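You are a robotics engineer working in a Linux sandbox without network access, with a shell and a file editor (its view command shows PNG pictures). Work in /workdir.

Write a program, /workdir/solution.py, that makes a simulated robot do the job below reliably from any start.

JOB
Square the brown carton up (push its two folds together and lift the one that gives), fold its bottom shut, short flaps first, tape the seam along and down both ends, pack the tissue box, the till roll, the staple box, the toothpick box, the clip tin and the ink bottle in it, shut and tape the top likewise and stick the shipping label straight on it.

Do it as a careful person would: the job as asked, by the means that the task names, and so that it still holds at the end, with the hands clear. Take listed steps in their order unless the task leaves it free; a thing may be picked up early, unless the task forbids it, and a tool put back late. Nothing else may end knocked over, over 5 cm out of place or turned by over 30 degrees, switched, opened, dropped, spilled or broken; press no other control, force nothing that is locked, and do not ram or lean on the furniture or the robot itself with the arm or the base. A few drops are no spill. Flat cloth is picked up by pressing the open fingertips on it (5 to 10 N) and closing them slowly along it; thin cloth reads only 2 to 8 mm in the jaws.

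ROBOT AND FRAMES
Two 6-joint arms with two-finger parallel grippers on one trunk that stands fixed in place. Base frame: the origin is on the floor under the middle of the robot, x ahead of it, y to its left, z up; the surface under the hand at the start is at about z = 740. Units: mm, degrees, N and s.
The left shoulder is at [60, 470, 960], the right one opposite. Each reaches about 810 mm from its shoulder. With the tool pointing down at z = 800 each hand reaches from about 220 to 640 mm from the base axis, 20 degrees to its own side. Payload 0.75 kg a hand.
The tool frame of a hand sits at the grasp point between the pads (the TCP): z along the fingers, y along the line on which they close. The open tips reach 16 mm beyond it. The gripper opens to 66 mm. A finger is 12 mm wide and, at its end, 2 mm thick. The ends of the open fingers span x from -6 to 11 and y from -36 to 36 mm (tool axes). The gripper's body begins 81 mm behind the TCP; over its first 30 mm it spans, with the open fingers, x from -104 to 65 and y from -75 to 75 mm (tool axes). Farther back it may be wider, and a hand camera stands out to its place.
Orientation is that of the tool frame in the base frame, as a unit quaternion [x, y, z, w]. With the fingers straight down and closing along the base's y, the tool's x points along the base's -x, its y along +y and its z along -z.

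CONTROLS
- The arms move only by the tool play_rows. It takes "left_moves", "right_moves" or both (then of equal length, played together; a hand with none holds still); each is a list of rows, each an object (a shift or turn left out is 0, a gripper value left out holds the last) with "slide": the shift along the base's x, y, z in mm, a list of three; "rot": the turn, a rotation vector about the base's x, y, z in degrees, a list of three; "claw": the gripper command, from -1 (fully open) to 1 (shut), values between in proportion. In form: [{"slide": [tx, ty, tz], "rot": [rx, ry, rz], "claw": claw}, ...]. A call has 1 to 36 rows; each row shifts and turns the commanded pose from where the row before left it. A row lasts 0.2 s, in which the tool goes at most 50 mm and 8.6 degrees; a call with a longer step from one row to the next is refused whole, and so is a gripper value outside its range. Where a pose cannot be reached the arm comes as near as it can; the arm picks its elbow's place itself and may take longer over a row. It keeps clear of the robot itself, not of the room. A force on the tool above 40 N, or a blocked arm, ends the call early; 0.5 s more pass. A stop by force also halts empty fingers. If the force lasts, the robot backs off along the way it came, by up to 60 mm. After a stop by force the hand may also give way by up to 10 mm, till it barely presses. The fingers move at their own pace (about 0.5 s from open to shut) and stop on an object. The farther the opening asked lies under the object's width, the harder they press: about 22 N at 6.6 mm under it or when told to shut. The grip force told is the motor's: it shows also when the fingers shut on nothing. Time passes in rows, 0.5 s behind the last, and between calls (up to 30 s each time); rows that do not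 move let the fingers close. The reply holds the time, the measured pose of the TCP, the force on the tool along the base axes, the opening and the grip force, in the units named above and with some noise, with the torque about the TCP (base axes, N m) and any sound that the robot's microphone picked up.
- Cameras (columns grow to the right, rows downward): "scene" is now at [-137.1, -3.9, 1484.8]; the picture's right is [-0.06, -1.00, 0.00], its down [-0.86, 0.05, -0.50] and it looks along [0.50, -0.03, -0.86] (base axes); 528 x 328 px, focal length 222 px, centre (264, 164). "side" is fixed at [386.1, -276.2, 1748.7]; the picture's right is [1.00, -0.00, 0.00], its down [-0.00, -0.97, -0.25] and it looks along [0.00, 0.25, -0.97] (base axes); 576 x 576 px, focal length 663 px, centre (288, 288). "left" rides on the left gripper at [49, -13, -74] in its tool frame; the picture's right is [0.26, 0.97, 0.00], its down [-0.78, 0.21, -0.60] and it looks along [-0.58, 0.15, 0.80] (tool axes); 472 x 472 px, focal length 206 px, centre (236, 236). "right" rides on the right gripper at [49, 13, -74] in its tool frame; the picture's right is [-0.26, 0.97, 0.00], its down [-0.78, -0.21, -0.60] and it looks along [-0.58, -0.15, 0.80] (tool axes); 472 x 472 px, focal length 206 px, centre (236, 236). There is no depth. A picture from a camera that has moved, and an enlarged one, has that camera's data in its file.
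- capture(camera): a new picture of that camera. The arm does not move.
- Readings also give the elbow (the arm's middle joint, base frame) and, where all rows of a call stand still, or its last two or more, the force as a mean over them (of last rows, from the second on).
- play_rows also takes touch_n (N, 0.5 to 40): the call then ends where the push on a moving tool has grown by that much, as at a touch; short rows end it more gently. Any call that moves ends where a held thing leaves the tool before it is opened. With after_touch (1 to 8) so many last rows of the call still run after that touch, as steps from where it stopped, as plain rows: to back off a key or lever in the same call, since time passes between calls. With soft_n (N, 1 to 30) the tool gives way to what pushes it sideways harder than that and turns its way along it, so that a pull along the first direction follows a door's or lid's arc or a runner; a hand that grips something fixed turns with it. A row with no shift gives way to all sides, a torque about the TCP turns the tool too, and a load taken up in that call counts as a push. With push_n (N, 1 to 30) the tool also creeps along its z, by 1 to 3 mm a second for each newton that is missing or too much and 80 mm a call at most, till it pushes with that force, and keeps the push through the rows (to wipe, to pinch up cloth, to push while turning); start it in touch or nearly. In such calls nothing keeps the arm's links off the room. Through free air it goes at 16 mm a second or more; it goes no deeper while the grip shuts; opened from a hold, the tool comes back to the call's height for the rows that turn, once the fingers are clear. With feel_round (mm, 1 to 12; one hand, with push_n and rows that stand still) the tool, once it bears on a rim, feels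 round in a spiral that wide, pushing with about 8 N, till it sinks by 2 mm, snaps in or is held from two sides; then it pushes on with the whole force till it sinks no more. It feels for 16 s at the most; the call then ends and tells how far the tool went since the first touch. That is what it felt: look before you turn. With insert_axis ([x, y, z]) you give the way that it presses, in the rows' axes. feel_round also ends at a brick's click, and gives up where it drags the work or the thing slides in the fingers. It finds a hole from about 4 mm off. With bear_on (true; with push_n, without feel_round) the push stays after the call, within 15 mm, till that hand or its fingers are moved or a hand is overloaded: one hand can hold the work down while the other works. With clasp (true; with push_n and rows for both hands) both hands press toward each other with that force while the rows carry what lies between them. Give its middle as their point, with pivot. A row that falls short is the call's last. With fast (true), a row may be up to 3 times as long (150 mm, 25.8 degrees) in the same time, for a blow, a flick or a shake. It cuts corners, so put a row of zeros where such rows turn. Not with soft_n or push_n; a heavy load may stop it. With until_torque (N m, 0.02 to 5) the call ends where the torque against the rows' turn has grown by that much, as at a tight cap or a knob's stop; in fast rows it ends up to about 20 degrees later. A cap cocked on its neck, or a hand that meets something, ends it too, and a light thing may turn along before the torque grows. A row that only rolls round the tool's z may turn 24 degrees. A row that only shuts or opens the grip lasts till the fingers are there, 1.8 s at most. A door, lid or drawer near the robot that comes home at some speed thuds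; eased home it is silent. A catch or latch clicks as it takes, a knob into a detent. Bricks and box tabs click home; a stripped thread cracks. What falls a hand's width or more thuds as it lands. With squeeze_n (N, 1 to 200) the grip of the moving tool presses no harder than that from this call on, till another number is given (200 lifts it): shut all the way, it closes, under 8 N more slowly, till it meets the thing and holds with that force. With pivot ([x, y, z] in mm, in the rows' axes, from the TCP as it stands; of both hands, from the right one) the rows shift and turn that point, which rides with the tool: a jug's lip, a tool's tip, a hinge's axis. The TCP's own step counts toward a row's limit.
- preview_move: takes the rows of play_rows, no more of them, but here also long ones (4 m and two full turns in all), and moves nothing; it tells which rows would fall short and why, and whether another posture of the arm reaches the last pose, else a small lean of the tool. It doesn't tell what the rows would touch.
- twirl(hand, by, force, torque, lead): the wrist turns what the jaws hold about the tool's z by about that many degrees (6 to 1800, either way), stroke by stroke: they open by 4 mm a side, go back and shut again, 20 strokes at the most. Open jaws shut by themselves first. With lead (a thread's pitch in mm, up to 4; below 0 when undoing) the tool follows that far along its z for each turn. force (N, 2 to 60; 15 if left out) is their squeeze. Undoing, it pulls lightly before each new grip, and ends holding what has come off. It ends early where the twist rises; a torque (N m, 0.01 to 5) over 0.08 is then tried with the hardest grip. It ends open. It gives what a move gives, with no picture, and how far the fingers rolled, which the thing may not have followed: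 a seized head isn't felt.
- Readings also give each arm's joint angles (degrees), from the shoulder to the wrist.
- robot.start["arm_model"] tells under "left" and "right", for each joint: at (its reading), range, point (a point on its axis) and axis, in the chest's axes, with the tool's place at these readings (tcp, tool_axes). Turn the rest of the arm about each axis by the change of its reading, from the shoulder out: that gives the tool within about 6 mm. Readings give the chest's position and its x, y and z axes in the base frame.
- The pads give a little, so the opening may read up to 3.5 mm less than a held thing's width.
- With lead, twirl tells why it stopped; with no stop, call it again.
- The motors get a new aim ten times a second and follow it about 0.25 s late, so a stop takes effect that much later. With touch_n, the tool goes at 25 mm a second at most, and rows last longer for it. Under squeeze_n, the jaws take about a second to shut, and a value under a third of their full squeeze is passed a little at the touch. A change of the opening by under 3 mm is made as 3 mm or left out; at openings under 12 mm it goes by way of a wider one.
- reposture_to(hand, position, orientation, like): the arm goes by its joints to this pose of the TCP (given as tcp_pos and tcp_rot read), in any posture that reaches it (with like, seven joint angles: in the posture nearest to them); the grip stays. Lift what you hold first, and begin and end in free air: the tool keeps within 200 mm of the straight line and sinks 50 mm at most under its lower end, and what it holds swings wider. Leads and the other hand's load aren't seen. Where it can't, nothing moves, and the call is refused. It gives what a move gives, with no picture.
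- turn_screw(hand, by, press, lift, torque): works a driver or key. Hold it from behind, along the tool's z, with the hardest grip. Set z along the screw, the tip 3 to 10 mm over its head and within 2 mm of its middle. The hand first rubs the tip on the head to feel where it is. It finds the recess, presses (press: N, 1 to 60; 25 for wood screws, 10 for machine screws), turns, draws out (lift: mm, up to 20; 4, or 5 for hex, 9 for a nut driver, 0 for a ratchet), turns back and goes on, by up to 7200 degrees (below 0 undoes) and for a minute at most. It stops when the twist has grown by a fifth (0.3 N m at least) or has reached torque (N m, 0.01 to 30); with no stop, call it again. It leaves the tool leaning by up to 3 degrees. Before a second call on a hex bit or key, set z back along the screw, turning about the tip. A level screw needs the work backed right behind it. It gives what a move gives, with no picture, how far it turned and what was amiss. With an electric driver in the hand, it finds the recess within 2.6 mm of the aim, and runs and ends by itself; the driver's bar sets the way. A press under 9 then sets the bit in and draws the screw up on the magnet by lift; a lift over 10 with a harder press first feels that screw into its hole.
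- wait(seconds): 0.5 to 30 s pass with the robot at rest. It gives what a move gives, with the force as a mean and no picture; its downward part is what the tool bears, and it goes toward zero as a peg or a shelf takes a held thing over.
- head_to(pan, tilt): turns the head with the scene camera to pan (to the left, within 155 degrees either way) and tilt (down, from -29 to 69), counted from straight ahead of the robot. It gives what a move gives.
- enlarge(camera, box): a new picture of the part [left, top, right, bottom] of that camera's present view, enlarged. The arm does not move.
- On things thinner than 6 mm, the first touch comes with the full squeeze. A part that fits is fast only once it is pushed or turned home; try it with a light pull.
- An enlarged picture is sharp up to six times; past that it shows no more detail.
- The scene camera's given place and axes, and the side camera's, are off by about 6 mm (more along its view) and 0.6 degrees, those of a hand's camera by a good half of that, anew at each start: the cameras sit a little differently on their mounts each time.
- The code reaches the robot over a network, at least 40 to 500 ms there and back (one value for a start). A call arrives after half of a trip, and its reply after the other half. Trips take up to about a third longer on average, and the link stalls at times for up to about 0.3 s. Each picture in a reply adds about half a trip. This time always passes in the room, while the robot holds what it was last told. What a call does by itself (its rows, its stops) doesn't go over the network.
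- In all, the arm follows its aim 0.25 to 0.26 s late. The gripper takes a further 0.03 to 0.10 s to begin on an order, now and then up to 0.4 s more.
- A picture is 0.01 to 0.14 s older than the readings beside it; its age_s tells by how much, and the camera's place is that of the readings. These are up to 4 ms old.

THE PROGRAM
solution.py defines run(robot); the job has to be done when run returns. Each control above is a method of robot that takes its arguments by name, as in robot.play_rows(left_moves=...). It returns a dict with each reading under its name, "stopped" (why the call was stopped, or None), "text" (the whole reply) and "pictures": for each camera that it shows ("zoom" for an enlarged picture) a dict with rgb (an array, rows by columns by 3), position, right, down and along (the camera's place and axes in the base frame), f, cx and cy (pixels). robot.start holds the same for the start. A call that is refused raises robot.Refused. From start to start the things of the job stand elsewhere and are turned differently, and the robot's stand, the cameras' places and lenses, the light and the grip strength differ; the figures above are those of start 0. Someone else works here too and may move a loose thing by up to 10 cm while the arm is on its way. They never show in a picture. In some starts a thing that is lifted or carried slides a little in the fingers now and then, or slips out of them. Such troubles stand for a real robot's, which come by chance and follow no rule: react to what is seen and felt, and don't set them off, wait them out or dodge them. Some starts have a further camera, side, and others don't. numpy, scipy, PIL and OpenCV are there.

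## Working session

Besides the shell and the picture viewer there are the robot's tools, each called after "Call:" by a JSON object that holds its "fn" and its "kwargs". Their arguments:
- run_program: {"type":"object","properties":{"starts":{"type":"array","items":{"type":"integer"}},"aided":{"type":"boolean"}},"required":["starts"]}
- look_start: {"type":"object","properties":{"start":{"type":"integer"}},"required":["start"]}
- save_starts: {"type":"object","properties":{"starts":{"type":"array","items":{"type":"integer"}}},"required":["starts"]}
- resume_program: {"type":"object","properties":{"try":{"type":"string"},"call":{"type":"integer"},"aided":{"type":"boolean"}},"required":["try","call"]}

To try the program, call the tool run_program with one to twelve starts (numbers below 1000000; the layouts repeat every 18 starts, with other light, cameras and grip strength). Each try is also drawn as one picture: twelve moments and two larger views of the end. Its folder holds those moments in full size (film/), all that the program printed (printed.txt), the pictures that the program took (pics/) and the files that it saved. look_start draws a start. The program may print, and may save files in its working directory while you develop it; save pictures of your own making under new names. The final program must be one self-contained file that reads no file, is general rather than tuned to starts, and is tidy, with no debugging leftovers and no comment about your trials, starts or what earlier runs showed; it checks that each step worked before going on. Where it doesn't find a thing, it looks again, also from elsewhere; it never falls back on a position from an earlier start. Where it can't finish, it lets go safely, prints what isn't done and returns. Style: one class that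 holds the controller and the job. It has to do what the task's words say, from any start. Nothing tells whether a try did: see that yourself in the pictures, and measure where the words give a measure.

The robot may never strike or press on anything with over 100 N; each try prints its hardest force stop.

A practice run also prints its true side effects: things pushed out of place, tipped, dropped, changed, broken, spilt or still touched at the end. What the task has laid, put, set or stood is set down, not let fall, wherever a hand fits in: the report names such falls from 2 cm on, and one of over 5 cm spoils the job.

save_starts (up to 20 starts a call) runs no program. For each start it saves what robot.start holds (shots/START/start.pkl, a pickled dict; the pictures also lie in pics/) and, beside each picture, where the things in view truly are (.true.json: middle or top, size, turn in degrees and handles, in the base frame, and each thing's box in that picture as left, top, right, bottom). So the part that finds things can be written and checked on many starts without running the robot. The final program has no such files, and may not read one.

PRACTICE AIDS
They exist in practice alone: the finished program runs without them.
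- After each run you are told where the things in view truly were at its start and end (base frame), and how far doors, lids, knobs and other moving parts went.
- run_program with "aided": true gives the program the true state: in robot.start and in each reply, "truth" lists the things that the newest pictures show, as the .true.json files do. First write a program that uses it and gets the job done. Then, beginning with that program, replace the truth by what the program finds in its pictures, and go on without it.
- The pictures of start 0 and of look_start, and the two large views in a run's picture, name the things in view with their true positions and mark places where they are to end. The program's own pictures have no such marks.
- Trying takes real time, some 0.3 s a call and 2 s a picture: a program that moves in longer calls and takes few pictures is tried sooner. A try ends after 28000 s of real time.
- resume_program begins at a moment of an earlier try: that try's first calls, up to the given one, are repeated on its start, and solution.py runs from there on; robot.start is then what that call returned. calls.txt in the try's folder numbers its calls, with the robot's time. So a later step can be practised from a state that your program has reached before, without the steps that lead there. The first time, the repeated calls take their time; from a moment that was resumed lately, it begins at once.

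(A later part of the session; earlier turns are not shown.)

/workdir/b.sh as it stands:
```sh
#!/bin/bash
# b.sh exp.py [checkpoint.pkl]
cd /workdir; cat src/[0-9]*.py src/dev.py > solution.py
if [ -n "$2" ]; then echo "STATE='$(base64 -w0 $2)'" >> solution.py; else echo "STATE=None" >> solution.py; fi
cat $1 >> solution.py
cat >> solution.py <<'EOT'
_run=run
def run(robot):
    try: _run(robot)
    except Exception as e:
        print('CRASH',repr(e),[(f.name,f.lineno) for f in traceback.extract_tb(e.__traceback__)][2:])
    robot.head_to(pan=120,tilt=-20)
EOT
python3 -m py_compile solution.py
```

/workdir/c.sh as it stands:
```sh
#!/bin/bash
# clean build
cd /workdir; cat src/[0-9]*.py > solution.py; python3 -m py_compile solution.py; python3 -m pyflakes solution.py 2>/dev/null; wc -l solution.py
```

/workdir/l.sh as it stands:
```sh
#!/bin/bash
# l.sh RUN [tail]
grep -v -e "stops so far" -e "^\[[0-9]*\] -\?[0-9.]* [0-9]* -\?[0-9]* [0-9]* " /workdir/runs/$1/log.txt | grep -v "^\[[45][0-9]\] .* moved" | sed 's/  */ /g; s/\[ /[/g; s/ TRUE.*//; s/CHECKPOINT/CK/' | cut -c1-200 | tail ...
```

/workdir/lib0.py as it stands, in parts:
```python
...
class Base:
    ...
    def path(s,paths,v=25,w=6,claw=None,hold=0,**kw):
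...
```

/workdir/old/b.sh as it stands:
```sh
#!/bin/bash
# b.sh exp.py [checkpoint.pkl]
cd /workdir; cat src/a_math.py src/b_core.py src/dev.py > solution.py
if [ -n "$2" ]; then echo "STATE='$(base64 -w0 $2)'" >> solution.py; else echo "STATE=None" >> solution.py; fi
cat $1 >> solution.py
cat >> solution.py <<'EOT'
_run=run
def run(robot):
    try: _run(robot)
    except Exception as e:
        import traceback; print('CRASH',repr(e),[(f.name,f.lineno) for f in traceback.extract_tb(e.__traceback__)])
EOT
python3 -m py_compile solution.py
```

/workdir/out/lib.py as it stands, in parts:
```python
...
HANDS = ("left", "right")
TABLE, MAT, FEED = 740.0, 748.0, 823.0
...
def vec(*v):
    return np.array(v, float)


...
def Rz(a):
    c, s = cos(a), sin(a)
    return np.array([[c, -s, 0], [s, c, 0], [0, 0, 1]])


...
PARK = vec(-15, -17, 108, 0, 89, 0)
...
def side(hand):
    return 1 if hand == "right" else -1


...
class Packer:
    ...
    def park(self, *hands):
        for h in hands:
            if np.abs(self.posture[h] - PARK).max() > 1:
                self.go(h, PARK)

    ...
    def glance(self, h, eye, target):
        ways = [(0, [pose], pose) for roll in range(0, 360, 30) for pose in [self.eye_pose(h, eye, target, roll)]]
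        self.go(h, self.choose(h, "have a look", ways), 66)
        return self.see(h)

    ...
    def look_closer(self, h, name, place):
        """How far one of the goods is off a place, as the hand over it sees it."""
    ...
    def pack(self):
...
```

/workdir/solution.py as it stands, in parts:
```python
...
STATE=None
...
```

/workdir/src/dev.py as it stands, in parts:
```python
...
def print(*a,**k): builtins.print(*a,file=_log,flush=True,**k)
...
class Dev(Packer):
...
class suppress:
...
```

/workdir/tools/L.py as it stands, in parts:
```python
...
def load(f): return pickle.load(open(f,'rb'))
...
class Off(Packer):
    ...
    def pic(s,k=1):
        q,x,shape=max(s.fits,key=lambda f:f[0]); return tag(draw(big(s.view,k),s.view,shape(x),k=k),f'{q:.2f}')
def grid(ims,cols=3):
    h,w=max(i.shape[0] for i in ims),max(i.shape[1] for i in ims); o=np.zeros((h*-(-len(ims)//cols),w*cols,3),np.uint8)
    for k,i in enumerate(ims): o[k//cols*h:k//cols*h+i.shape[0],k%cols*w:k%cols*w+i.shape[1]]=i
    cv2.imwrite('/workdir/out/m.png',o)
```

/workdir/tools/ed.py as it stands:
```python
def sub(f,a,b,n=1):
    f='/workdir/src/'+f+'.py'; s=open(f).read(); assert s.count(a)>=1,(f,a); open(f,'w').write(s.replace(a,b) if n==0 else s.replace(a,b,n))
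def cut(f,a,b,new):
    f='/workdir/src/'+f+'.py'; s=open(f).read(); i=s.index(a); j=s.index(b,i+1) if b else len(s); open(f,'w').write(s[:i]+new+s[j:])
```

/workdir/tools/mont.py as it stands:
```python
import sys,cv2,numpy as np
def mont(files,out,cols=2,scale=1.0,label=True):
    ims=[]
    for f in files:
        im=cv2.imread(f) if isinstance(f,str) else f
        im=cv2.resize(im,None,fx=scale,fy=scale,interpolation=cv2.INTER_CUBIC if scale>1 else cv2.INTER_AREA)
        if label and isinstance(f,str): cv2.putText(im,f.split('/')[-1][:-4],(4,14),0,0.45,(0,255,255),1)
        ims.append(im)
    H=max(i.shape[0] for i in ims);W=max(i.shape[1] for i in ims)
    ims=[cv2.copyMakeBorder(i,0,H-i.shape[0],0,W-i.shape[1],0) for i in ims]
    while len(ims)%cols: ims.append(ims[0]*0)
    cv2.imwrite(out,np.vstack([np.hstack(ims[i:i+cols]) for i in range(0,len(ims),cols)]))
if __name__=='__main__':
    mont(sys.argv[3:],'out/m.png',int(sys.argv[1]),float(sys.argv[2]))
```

View /workdir/out/m.png

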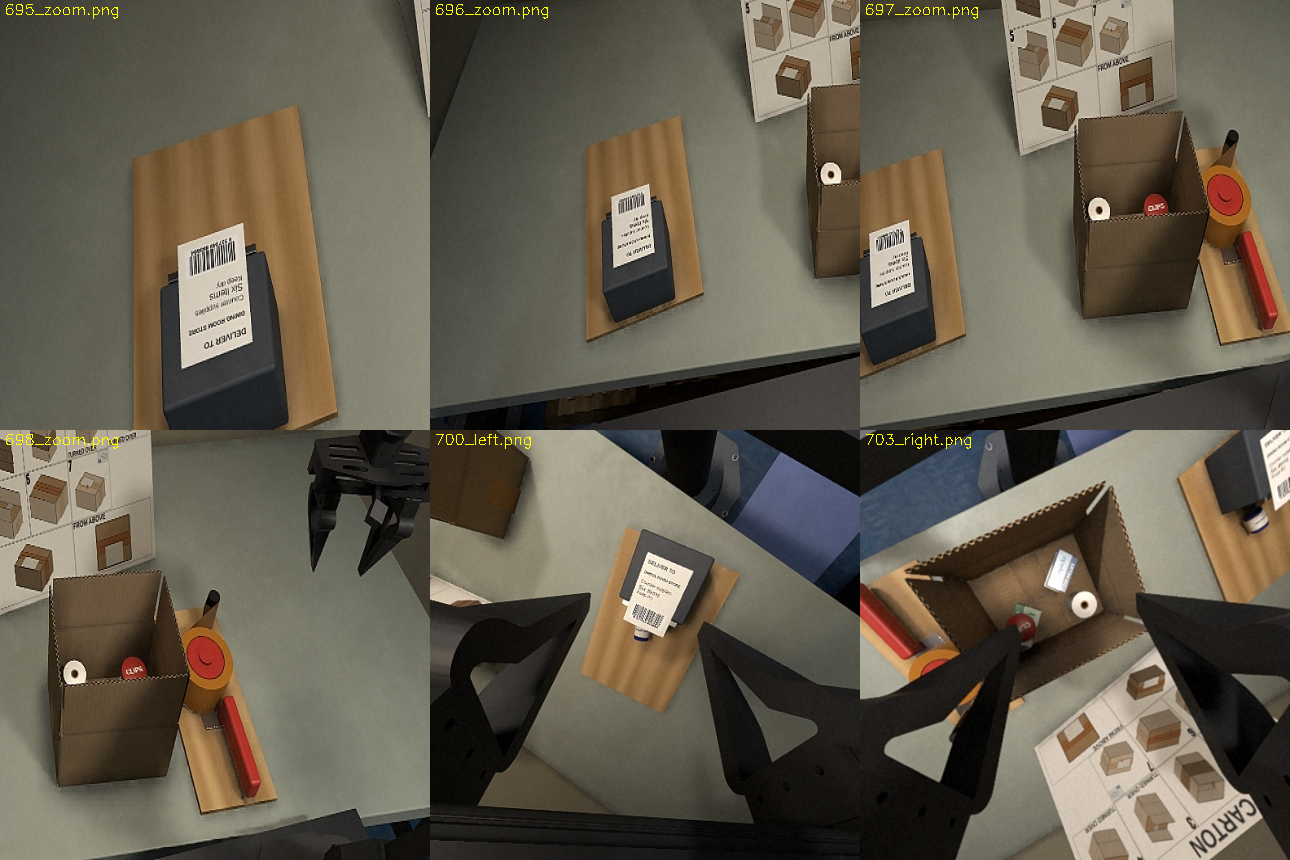

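```bash
cd /workdir && python3 - <<'E'
import sys; sys.path.insert(0,'tools')
from ed import sub
sub('4_look','''        for h in HANDS:
            if np.abs(self.posture[h] - PARK).max() < 1:
                view = self.glance(h, vec(400, -260 * side(h), 1130), vec(470, -200 * side(h), TABLE))
                self.park(h)
                yield view
''','''        looks = [(h, vec(400, -260 * side(h), 1130), vec(470, -200 * side(h), TABLE)) for h in HANDS]
        looks += [(h, near + Rz(bearing) @ (130, 0, 230), near) for bearing in (60, -60, 120, -120) for h in HANDS]
        for h, eye, target in looks:
            if np.abs(self.posture[h] - PARK).max() < 1:
                with suppress(NoWay):
                    view = self.glance(h, eye, target)
                    self.park(h)
                    yield view
''')
import pickle
open('out/ck513.pkl','wb').write(pickle.load(open('runs/160_start513/v_0632_seek.pkl','rb'))['state'])
E
cat > e4.py <<'E'
def run(robot):
    b=Dev(robot,STATE)
    b.pack()
    print('ALL DONE')
E
./b.sh e4.py out/ck513.pkl
```

```text
(no output)
```

Call:
{"fn": "resume_program", "kwargs": {"try": "160_start513", "call": 622, "aided": true}}

```text
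start 513: the program ran to its end; ended at 1342 s after 56 calls; force stops 0; side effects: tc ink was dropped, not set down; ink bottle was let fall 8 cm into its place; picture: runs/161_start513/film.png
truly, at the start (base frame, mm): brown carton middle [448.0, -75.0, 742.0], turned -72.0 degrees; tissue box middle [557.0, 157.0, 768.0], turned -172.0 degrees; brown carton inside top [406.0, -89.0, 823.0], turned -72.0 degrees; till roll middle [536.0, 312.0, 776.0], turned 98.0 degrees; staple box middle [653.0, 170.0, 761.0], turned -172.0 degrees; toothpick box middle [632.0, 325.0, 763.0], turned -172.0 degrees; clip tin middle [642.0, 247.0, 762.0], turned 98.0 degrees; ink bottle middle [546.0, 234.0, 779.0], turned 98.0 degrees; shipping label middle [432.0, 219.0, 823.0], turned 98.0 degrees; brown carton left bottom flap middle [357.0, -79.0, 748.0], turned to 0.0 degrees (shut 90.0, open 0.0); brown carton front bottom flap middle [362.0, -104.0, 742.0], turned to 0.0 degrees (shut 90.0, open 0.0); label feeder middle [407.0, 216.0, 785.0], turned 98.0 degrees; brown carton left wall middle [440.0, -51.0, 748.0], turned to 2.0 degrees (shut 90.0, open 0.0); brown carton back bottom flap middle [412.0, -256.0, 751.0], turned to 0.0 degrees (shut 90.0, open 0.0); brown carton left top flap middle [523.0, -24.0, 748.0], turned to 0.0 degrees (shut 90.0, open 0.0); brown carton front top flap middle [535.0, -46.0, 742.0], turned to 0.0 degrees (shut 90.0, open 0.0)
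truly, at the end (base frame, mm): brown carton middle [498.0, -257.0, 792.0], turned -95.0 degrees; tissue box middle [440.0, -306.0, 767.0], turned -49.0 degrees; brown carton inside top [416.0, -249.0, 748.0], turned -95.0 degrees; till roll middle [461.0, -194.0, 776.0], turned -65.0 degrees; staple box middle [395.0, -201.0, 760.0], turned -52.0 degrees; toothpick box middle [396.0, -200.0, 788.0], turned 127.0 degrees; clip tin middle [437.0, -308.0, 801.0], turned -90.0 degrees; ink bottle middle [492.0, 221.0, 764.0], turned 112.0 degrees; shipping label middle [425.0, 222.0, 823.0], turned 100.0 degrees; brown carton right top flap middle [406.0, -357.0, 880.0], turned to 0.0 degrees (shut 90.0, open 0.0); red tape gun middle [409.0, -472.0, 777.0], turned -2.0 degrees; brown carton right wall middle [406.0, -357.0, 792.0], turned to 88.9 degrees (shut 90.0, open 0.0); tape gun board middle [423.0, -476.0, 744.0], turned -92.0 degrees; brown carton back top flap middle [335.0, -244.0, 884.0], turned to 1.1 degrees (shut 90.0, open 0.0); brown carton front top flap middle [498.0, -257.0, 884.0], turned to 0.2 degrees (shut 90.0, open 0.0); brown carton right bottom flap middle [409.0, -316.0, 746.0], turned to 89.9 degrees (shut 90.0, open 0.0)
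truly, parts that move: brown carton left bottom flap turns from 90 (shut) to 0 (open) degrees: 0 at the start, -0.2 to 104.7 on the way, 89.9 at the end; brown carton front bottom flap turns from 90 (shut) to 0 (open) degrees: 0 at the start, -1 to 90.3 on the way, 90.2 at the end; brown carton left wall turns from 90 (shut) to 0 (open) degrees: 2 at the start, 2 to 135 on the way, 88.9 at the end; brown carton back bottom flap turns from 90 (shut) to 0 (open) degrees: 0 at the start, -6.5 to 90.3 on the way, 90.1 at the end; brown carton left top flap turns from 90 (shut) to 0 (open) degrees: 0 at the start, -1.1 to 0 on the way, -1 at the end; brown carton front top flap turns from 90 (shut) to 0 (open) degrees: 0 at the start, -6.4 to 2.1 on the way, 0.2 at the end; brown carton back wall turns from 90 (shut) to 0 (open) degrees: 178 at the start, 45 to 178 on the way, 91.1 at the end; brown carton back top flap turns from 90 (shut) to 0 (open) degrees: 0 at the start, 0 to 5 on the way, 1.1 at the end
```

```bash
cd /workdir && ./l.sh 161_start513 30
```

```text
 ABORT suppressed the right hand finds no way to have a look ['views', 'glance', 'choose']
 ABORT suppressed the left hand finds no way to have a look ['views', 'glance', 'choose']
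 ABORT suppressed the right hand finds no way to have a look ['views', 'glance', 'choose']
[652] ink bottle [496 221 -160 1] q=0.51x15 moved 53 err [-2 2 89] z 748 tilt 90
 ABORT suppressed the ink bottle has fallen over ['pack_next', 'stow']
[655] closer l ink [-1 -6 0 -2] q=0.33
 ABORT suppressed the fingers miss the ink bottle ['pack', 'pack_next', 'pass_on', 'carry']
[677] ink bottle [489 222 -158 1] q=0.41x8 moved 6 err [-3 1 -90] z 748 tilt 90
 ABORT suppressed the ink bottle has fallen over ['pack_next', 'stow']
 ABORT suppressed the left hand finds no way to carry the ink bottle ['pack_next', 'pass_on', 'carry', 'plan_carry']
 ABORT suppressed the right hand finds no way to carry the ink bottle ['pack_next', 'pass_on', 'carry', 'plan_carry']
 ABORT suppressed the left hand finds no way to draw the ink bottle ['pack_next', 'draw_near', 'choose']
CRASH RuntimeError('no hand reaches the ink bottle') [('pack', 2136), ('pack_next', 2108)]
```

```bash
cd /workdir; ls runs/161_start513/*.pkl | sed 's/.*\///' | tr '\n' ' '; awk '{printf "%s:%s%s ", $1, $2, ($4=="play_rows"?"":"(" substr($4,1,1) ")")}' runs/161_start513/calls.txt | tail -c 600; echo; cat > tools/t1.py <<'E'
from L import *
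f=sorted(glob.glob('/workdir/runs/161_start513/v_*_closer.pkl'))[0]
s=Off(f); print(s.args, s.goods['ink bottle'], s.forms['ink bottle'])
print('goal',s.goal['left'][0], 'z',s.goal['left'][1][:,2].round(2).tolist(),'y',s.goal['left'][1][:,1].round(2).tolist(), s.posture['left'])
s.look_closer('left','ink bottle',s.goods['ink bottle'])
grid([s.pic(1.6)],1)
print(s.things['label'])
E
cd tools; python3 t1.py
```

```text
v_0623_box.pkl v_0652_seek.pkl v_0655_closer.pkl v_0664_box.pkl v_0677_seek.pkl  630:1235.4 631:1238.9 632:1239.3(c) 633:1242.3 634:1246.3 635:1246.8(c) 636:1250.4 637:1253.8 638:1254.2(c) 639:1257.2 640:1258.3(e) 641:1259.0(e) 642:1259.7(e) 643:1260.3(e) 644:1263.3 645:1263.8(c) 646:1266.8 647:1270.2 648:1270.6(c) 649:1273.6 650:1277.7 651:1278.2(c) 652:1282.0 653:1291.3 654:1292.4 655:1292.9(c) 656:1295.1 657:1296.3 658:1297.6 659:1298.8 660:1300.6 661:1302.2 662:1303.9 663:1309.3 664:1309.8(e) 665:1310.8(e) 666:1311.5(e) 667:1312.2(e) 668:1312.9(e) 669:1315.9 670:1316.3(c) 671:1319.3 672:1322.9 673:1323.3(c) 674:1326.3 675:1330.5 676:1330.9(c) 677:1334.7 678:1342.2(h) 
('left', 'ink bottle', array([ 495.6,  221.1, -159.8,  748. ])) [ 495.6  221.1 -159.8  748. ] Good(colour='ink', size=(63, 32, 32), width=32, depth=20.0, berth=(5, -49, 257), on=None, tumble=(0, 90, 0))
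goal [504.1 229.3 815.7] z [-0.53, -0.52, -0.67] y [0.69, -0.72, 0.0] [  14.    59.4   52.1   39.1   96.8 -127.4]
[(array([[-0.1, -1. ,  0. ],
       [ 1. , -0.1,  0. ],
       [ 0. ,  0. ,  1. ]]), array([408.5, 213. , 785.5]), array([60. , 58. , 37.5])), (array([[-0.1, -1. ,  0. ],
       [ 1. , -0.1,  0. ],
       [ 0. ,  0. ,  1. ]]), array([435.2, 216.6, 823.5]), array([38. , 57. ,  0.5]))]
```

View /workdir/out/m.png

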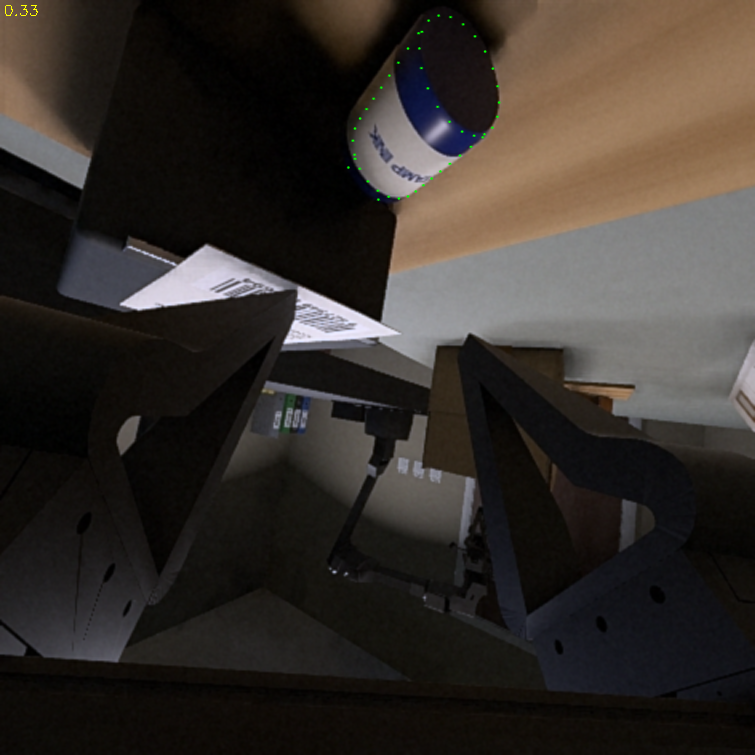

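```bash
cd /workdir; ./c.sh; awk 'length>120' solution.py | wc -l; cp solution.py old/clean_v5.py; sed -n 1,22p solution.py; tail -52 solution.py; grep -c "^class " solution.py; grep -n "open(\|pickle\|truth" solution.py
```

```text
2296 solution.py
0
"""Squares a flat carton up, shuts and tapes its bottom, packs six goods, shuts and tapes its top and labels it.

The arms and cameras are first calibrated on the flat carton. Things are found by fitting their shapes to the pictures,
and each step is looked at and, where need be, taken again. Units are mm, degrees and N.
"""
import math
from collections import namedtuple
from contextlib import suppress
from itertools import cycle, product

import cv2
import numpy as np
from scipy.ndimage import gaussian_filter1d, grey_dilation, maximum_filter1d
from scipy.optimize import least_squares
from scipy.spatial.distance import cdist
from scipy.spatial.transform import Rotation

HANDS = ("left", "right")
TABLE, MAT, FEED = 740.0, 748.0, 823.0
TIP = 16.0


    # ---- the job ----

    def attempt(self, step, *args):
        """Takes a step; and again if the thing that it is about has moved."""
        for _ in range(3):
            with suppress(Moved):
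                return step(*args)
        return step(*args)

    def get_bearings(self):
        self.swing_to({h: PARK for h in HANDS})
        self.calibrate()
        self.park(*HANDS)
        self.survey()

    def set_down(self, h):
        """Lowers what a hand holds onto whatever is under it."""
        for _ in range(8):
            gap = self.room(h, [self.posture[h]])[0]
            if gap > 4:
                self.shift(h, -gap * Z, step=15)
        self.touch_down(h, most=60)
        self.unload(h)
        self.grip(h, 66)

    def give_up(self):
        """Sets down what the hands hold and takes them out of the way, as far as that can be done."""
        for h in reversed(HANDS):
            with suppress(Exception):
                self.leave_seam(h)
                if len(self.held[h]):
                    self.set_down(h)
        with suppress(Exception):
            self.let_go()

    def work(self):
        steps = [("find the things", self.get_bearings), ("square the carton up", self.square_up),
                 ("fold the bottom shut", self.shut), ("tape the bottom", self.tape),
                 ("turn the carton over", self.turn_over), ("pack the goods", self.pack),
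                 ("fold the top shut", self.shut), ("tape the top", self.tape), ("stick the label on", self.label_box)]
        for k, (_, step) in enumerate(steps):
            try:
                step()
            except Exception as why:
                self.give_up()
                print(f"Stopped: {why}. Not done: " + ", ".join(name for name, _ in steps[k:]) + ".")
                return
        print("The carton is packed, taped and labelled.")


def run(robot):
    Packer(robot).work()
1
1370:    def prise_open(self, higher):
1477:                if self.prise_open(higher):
```

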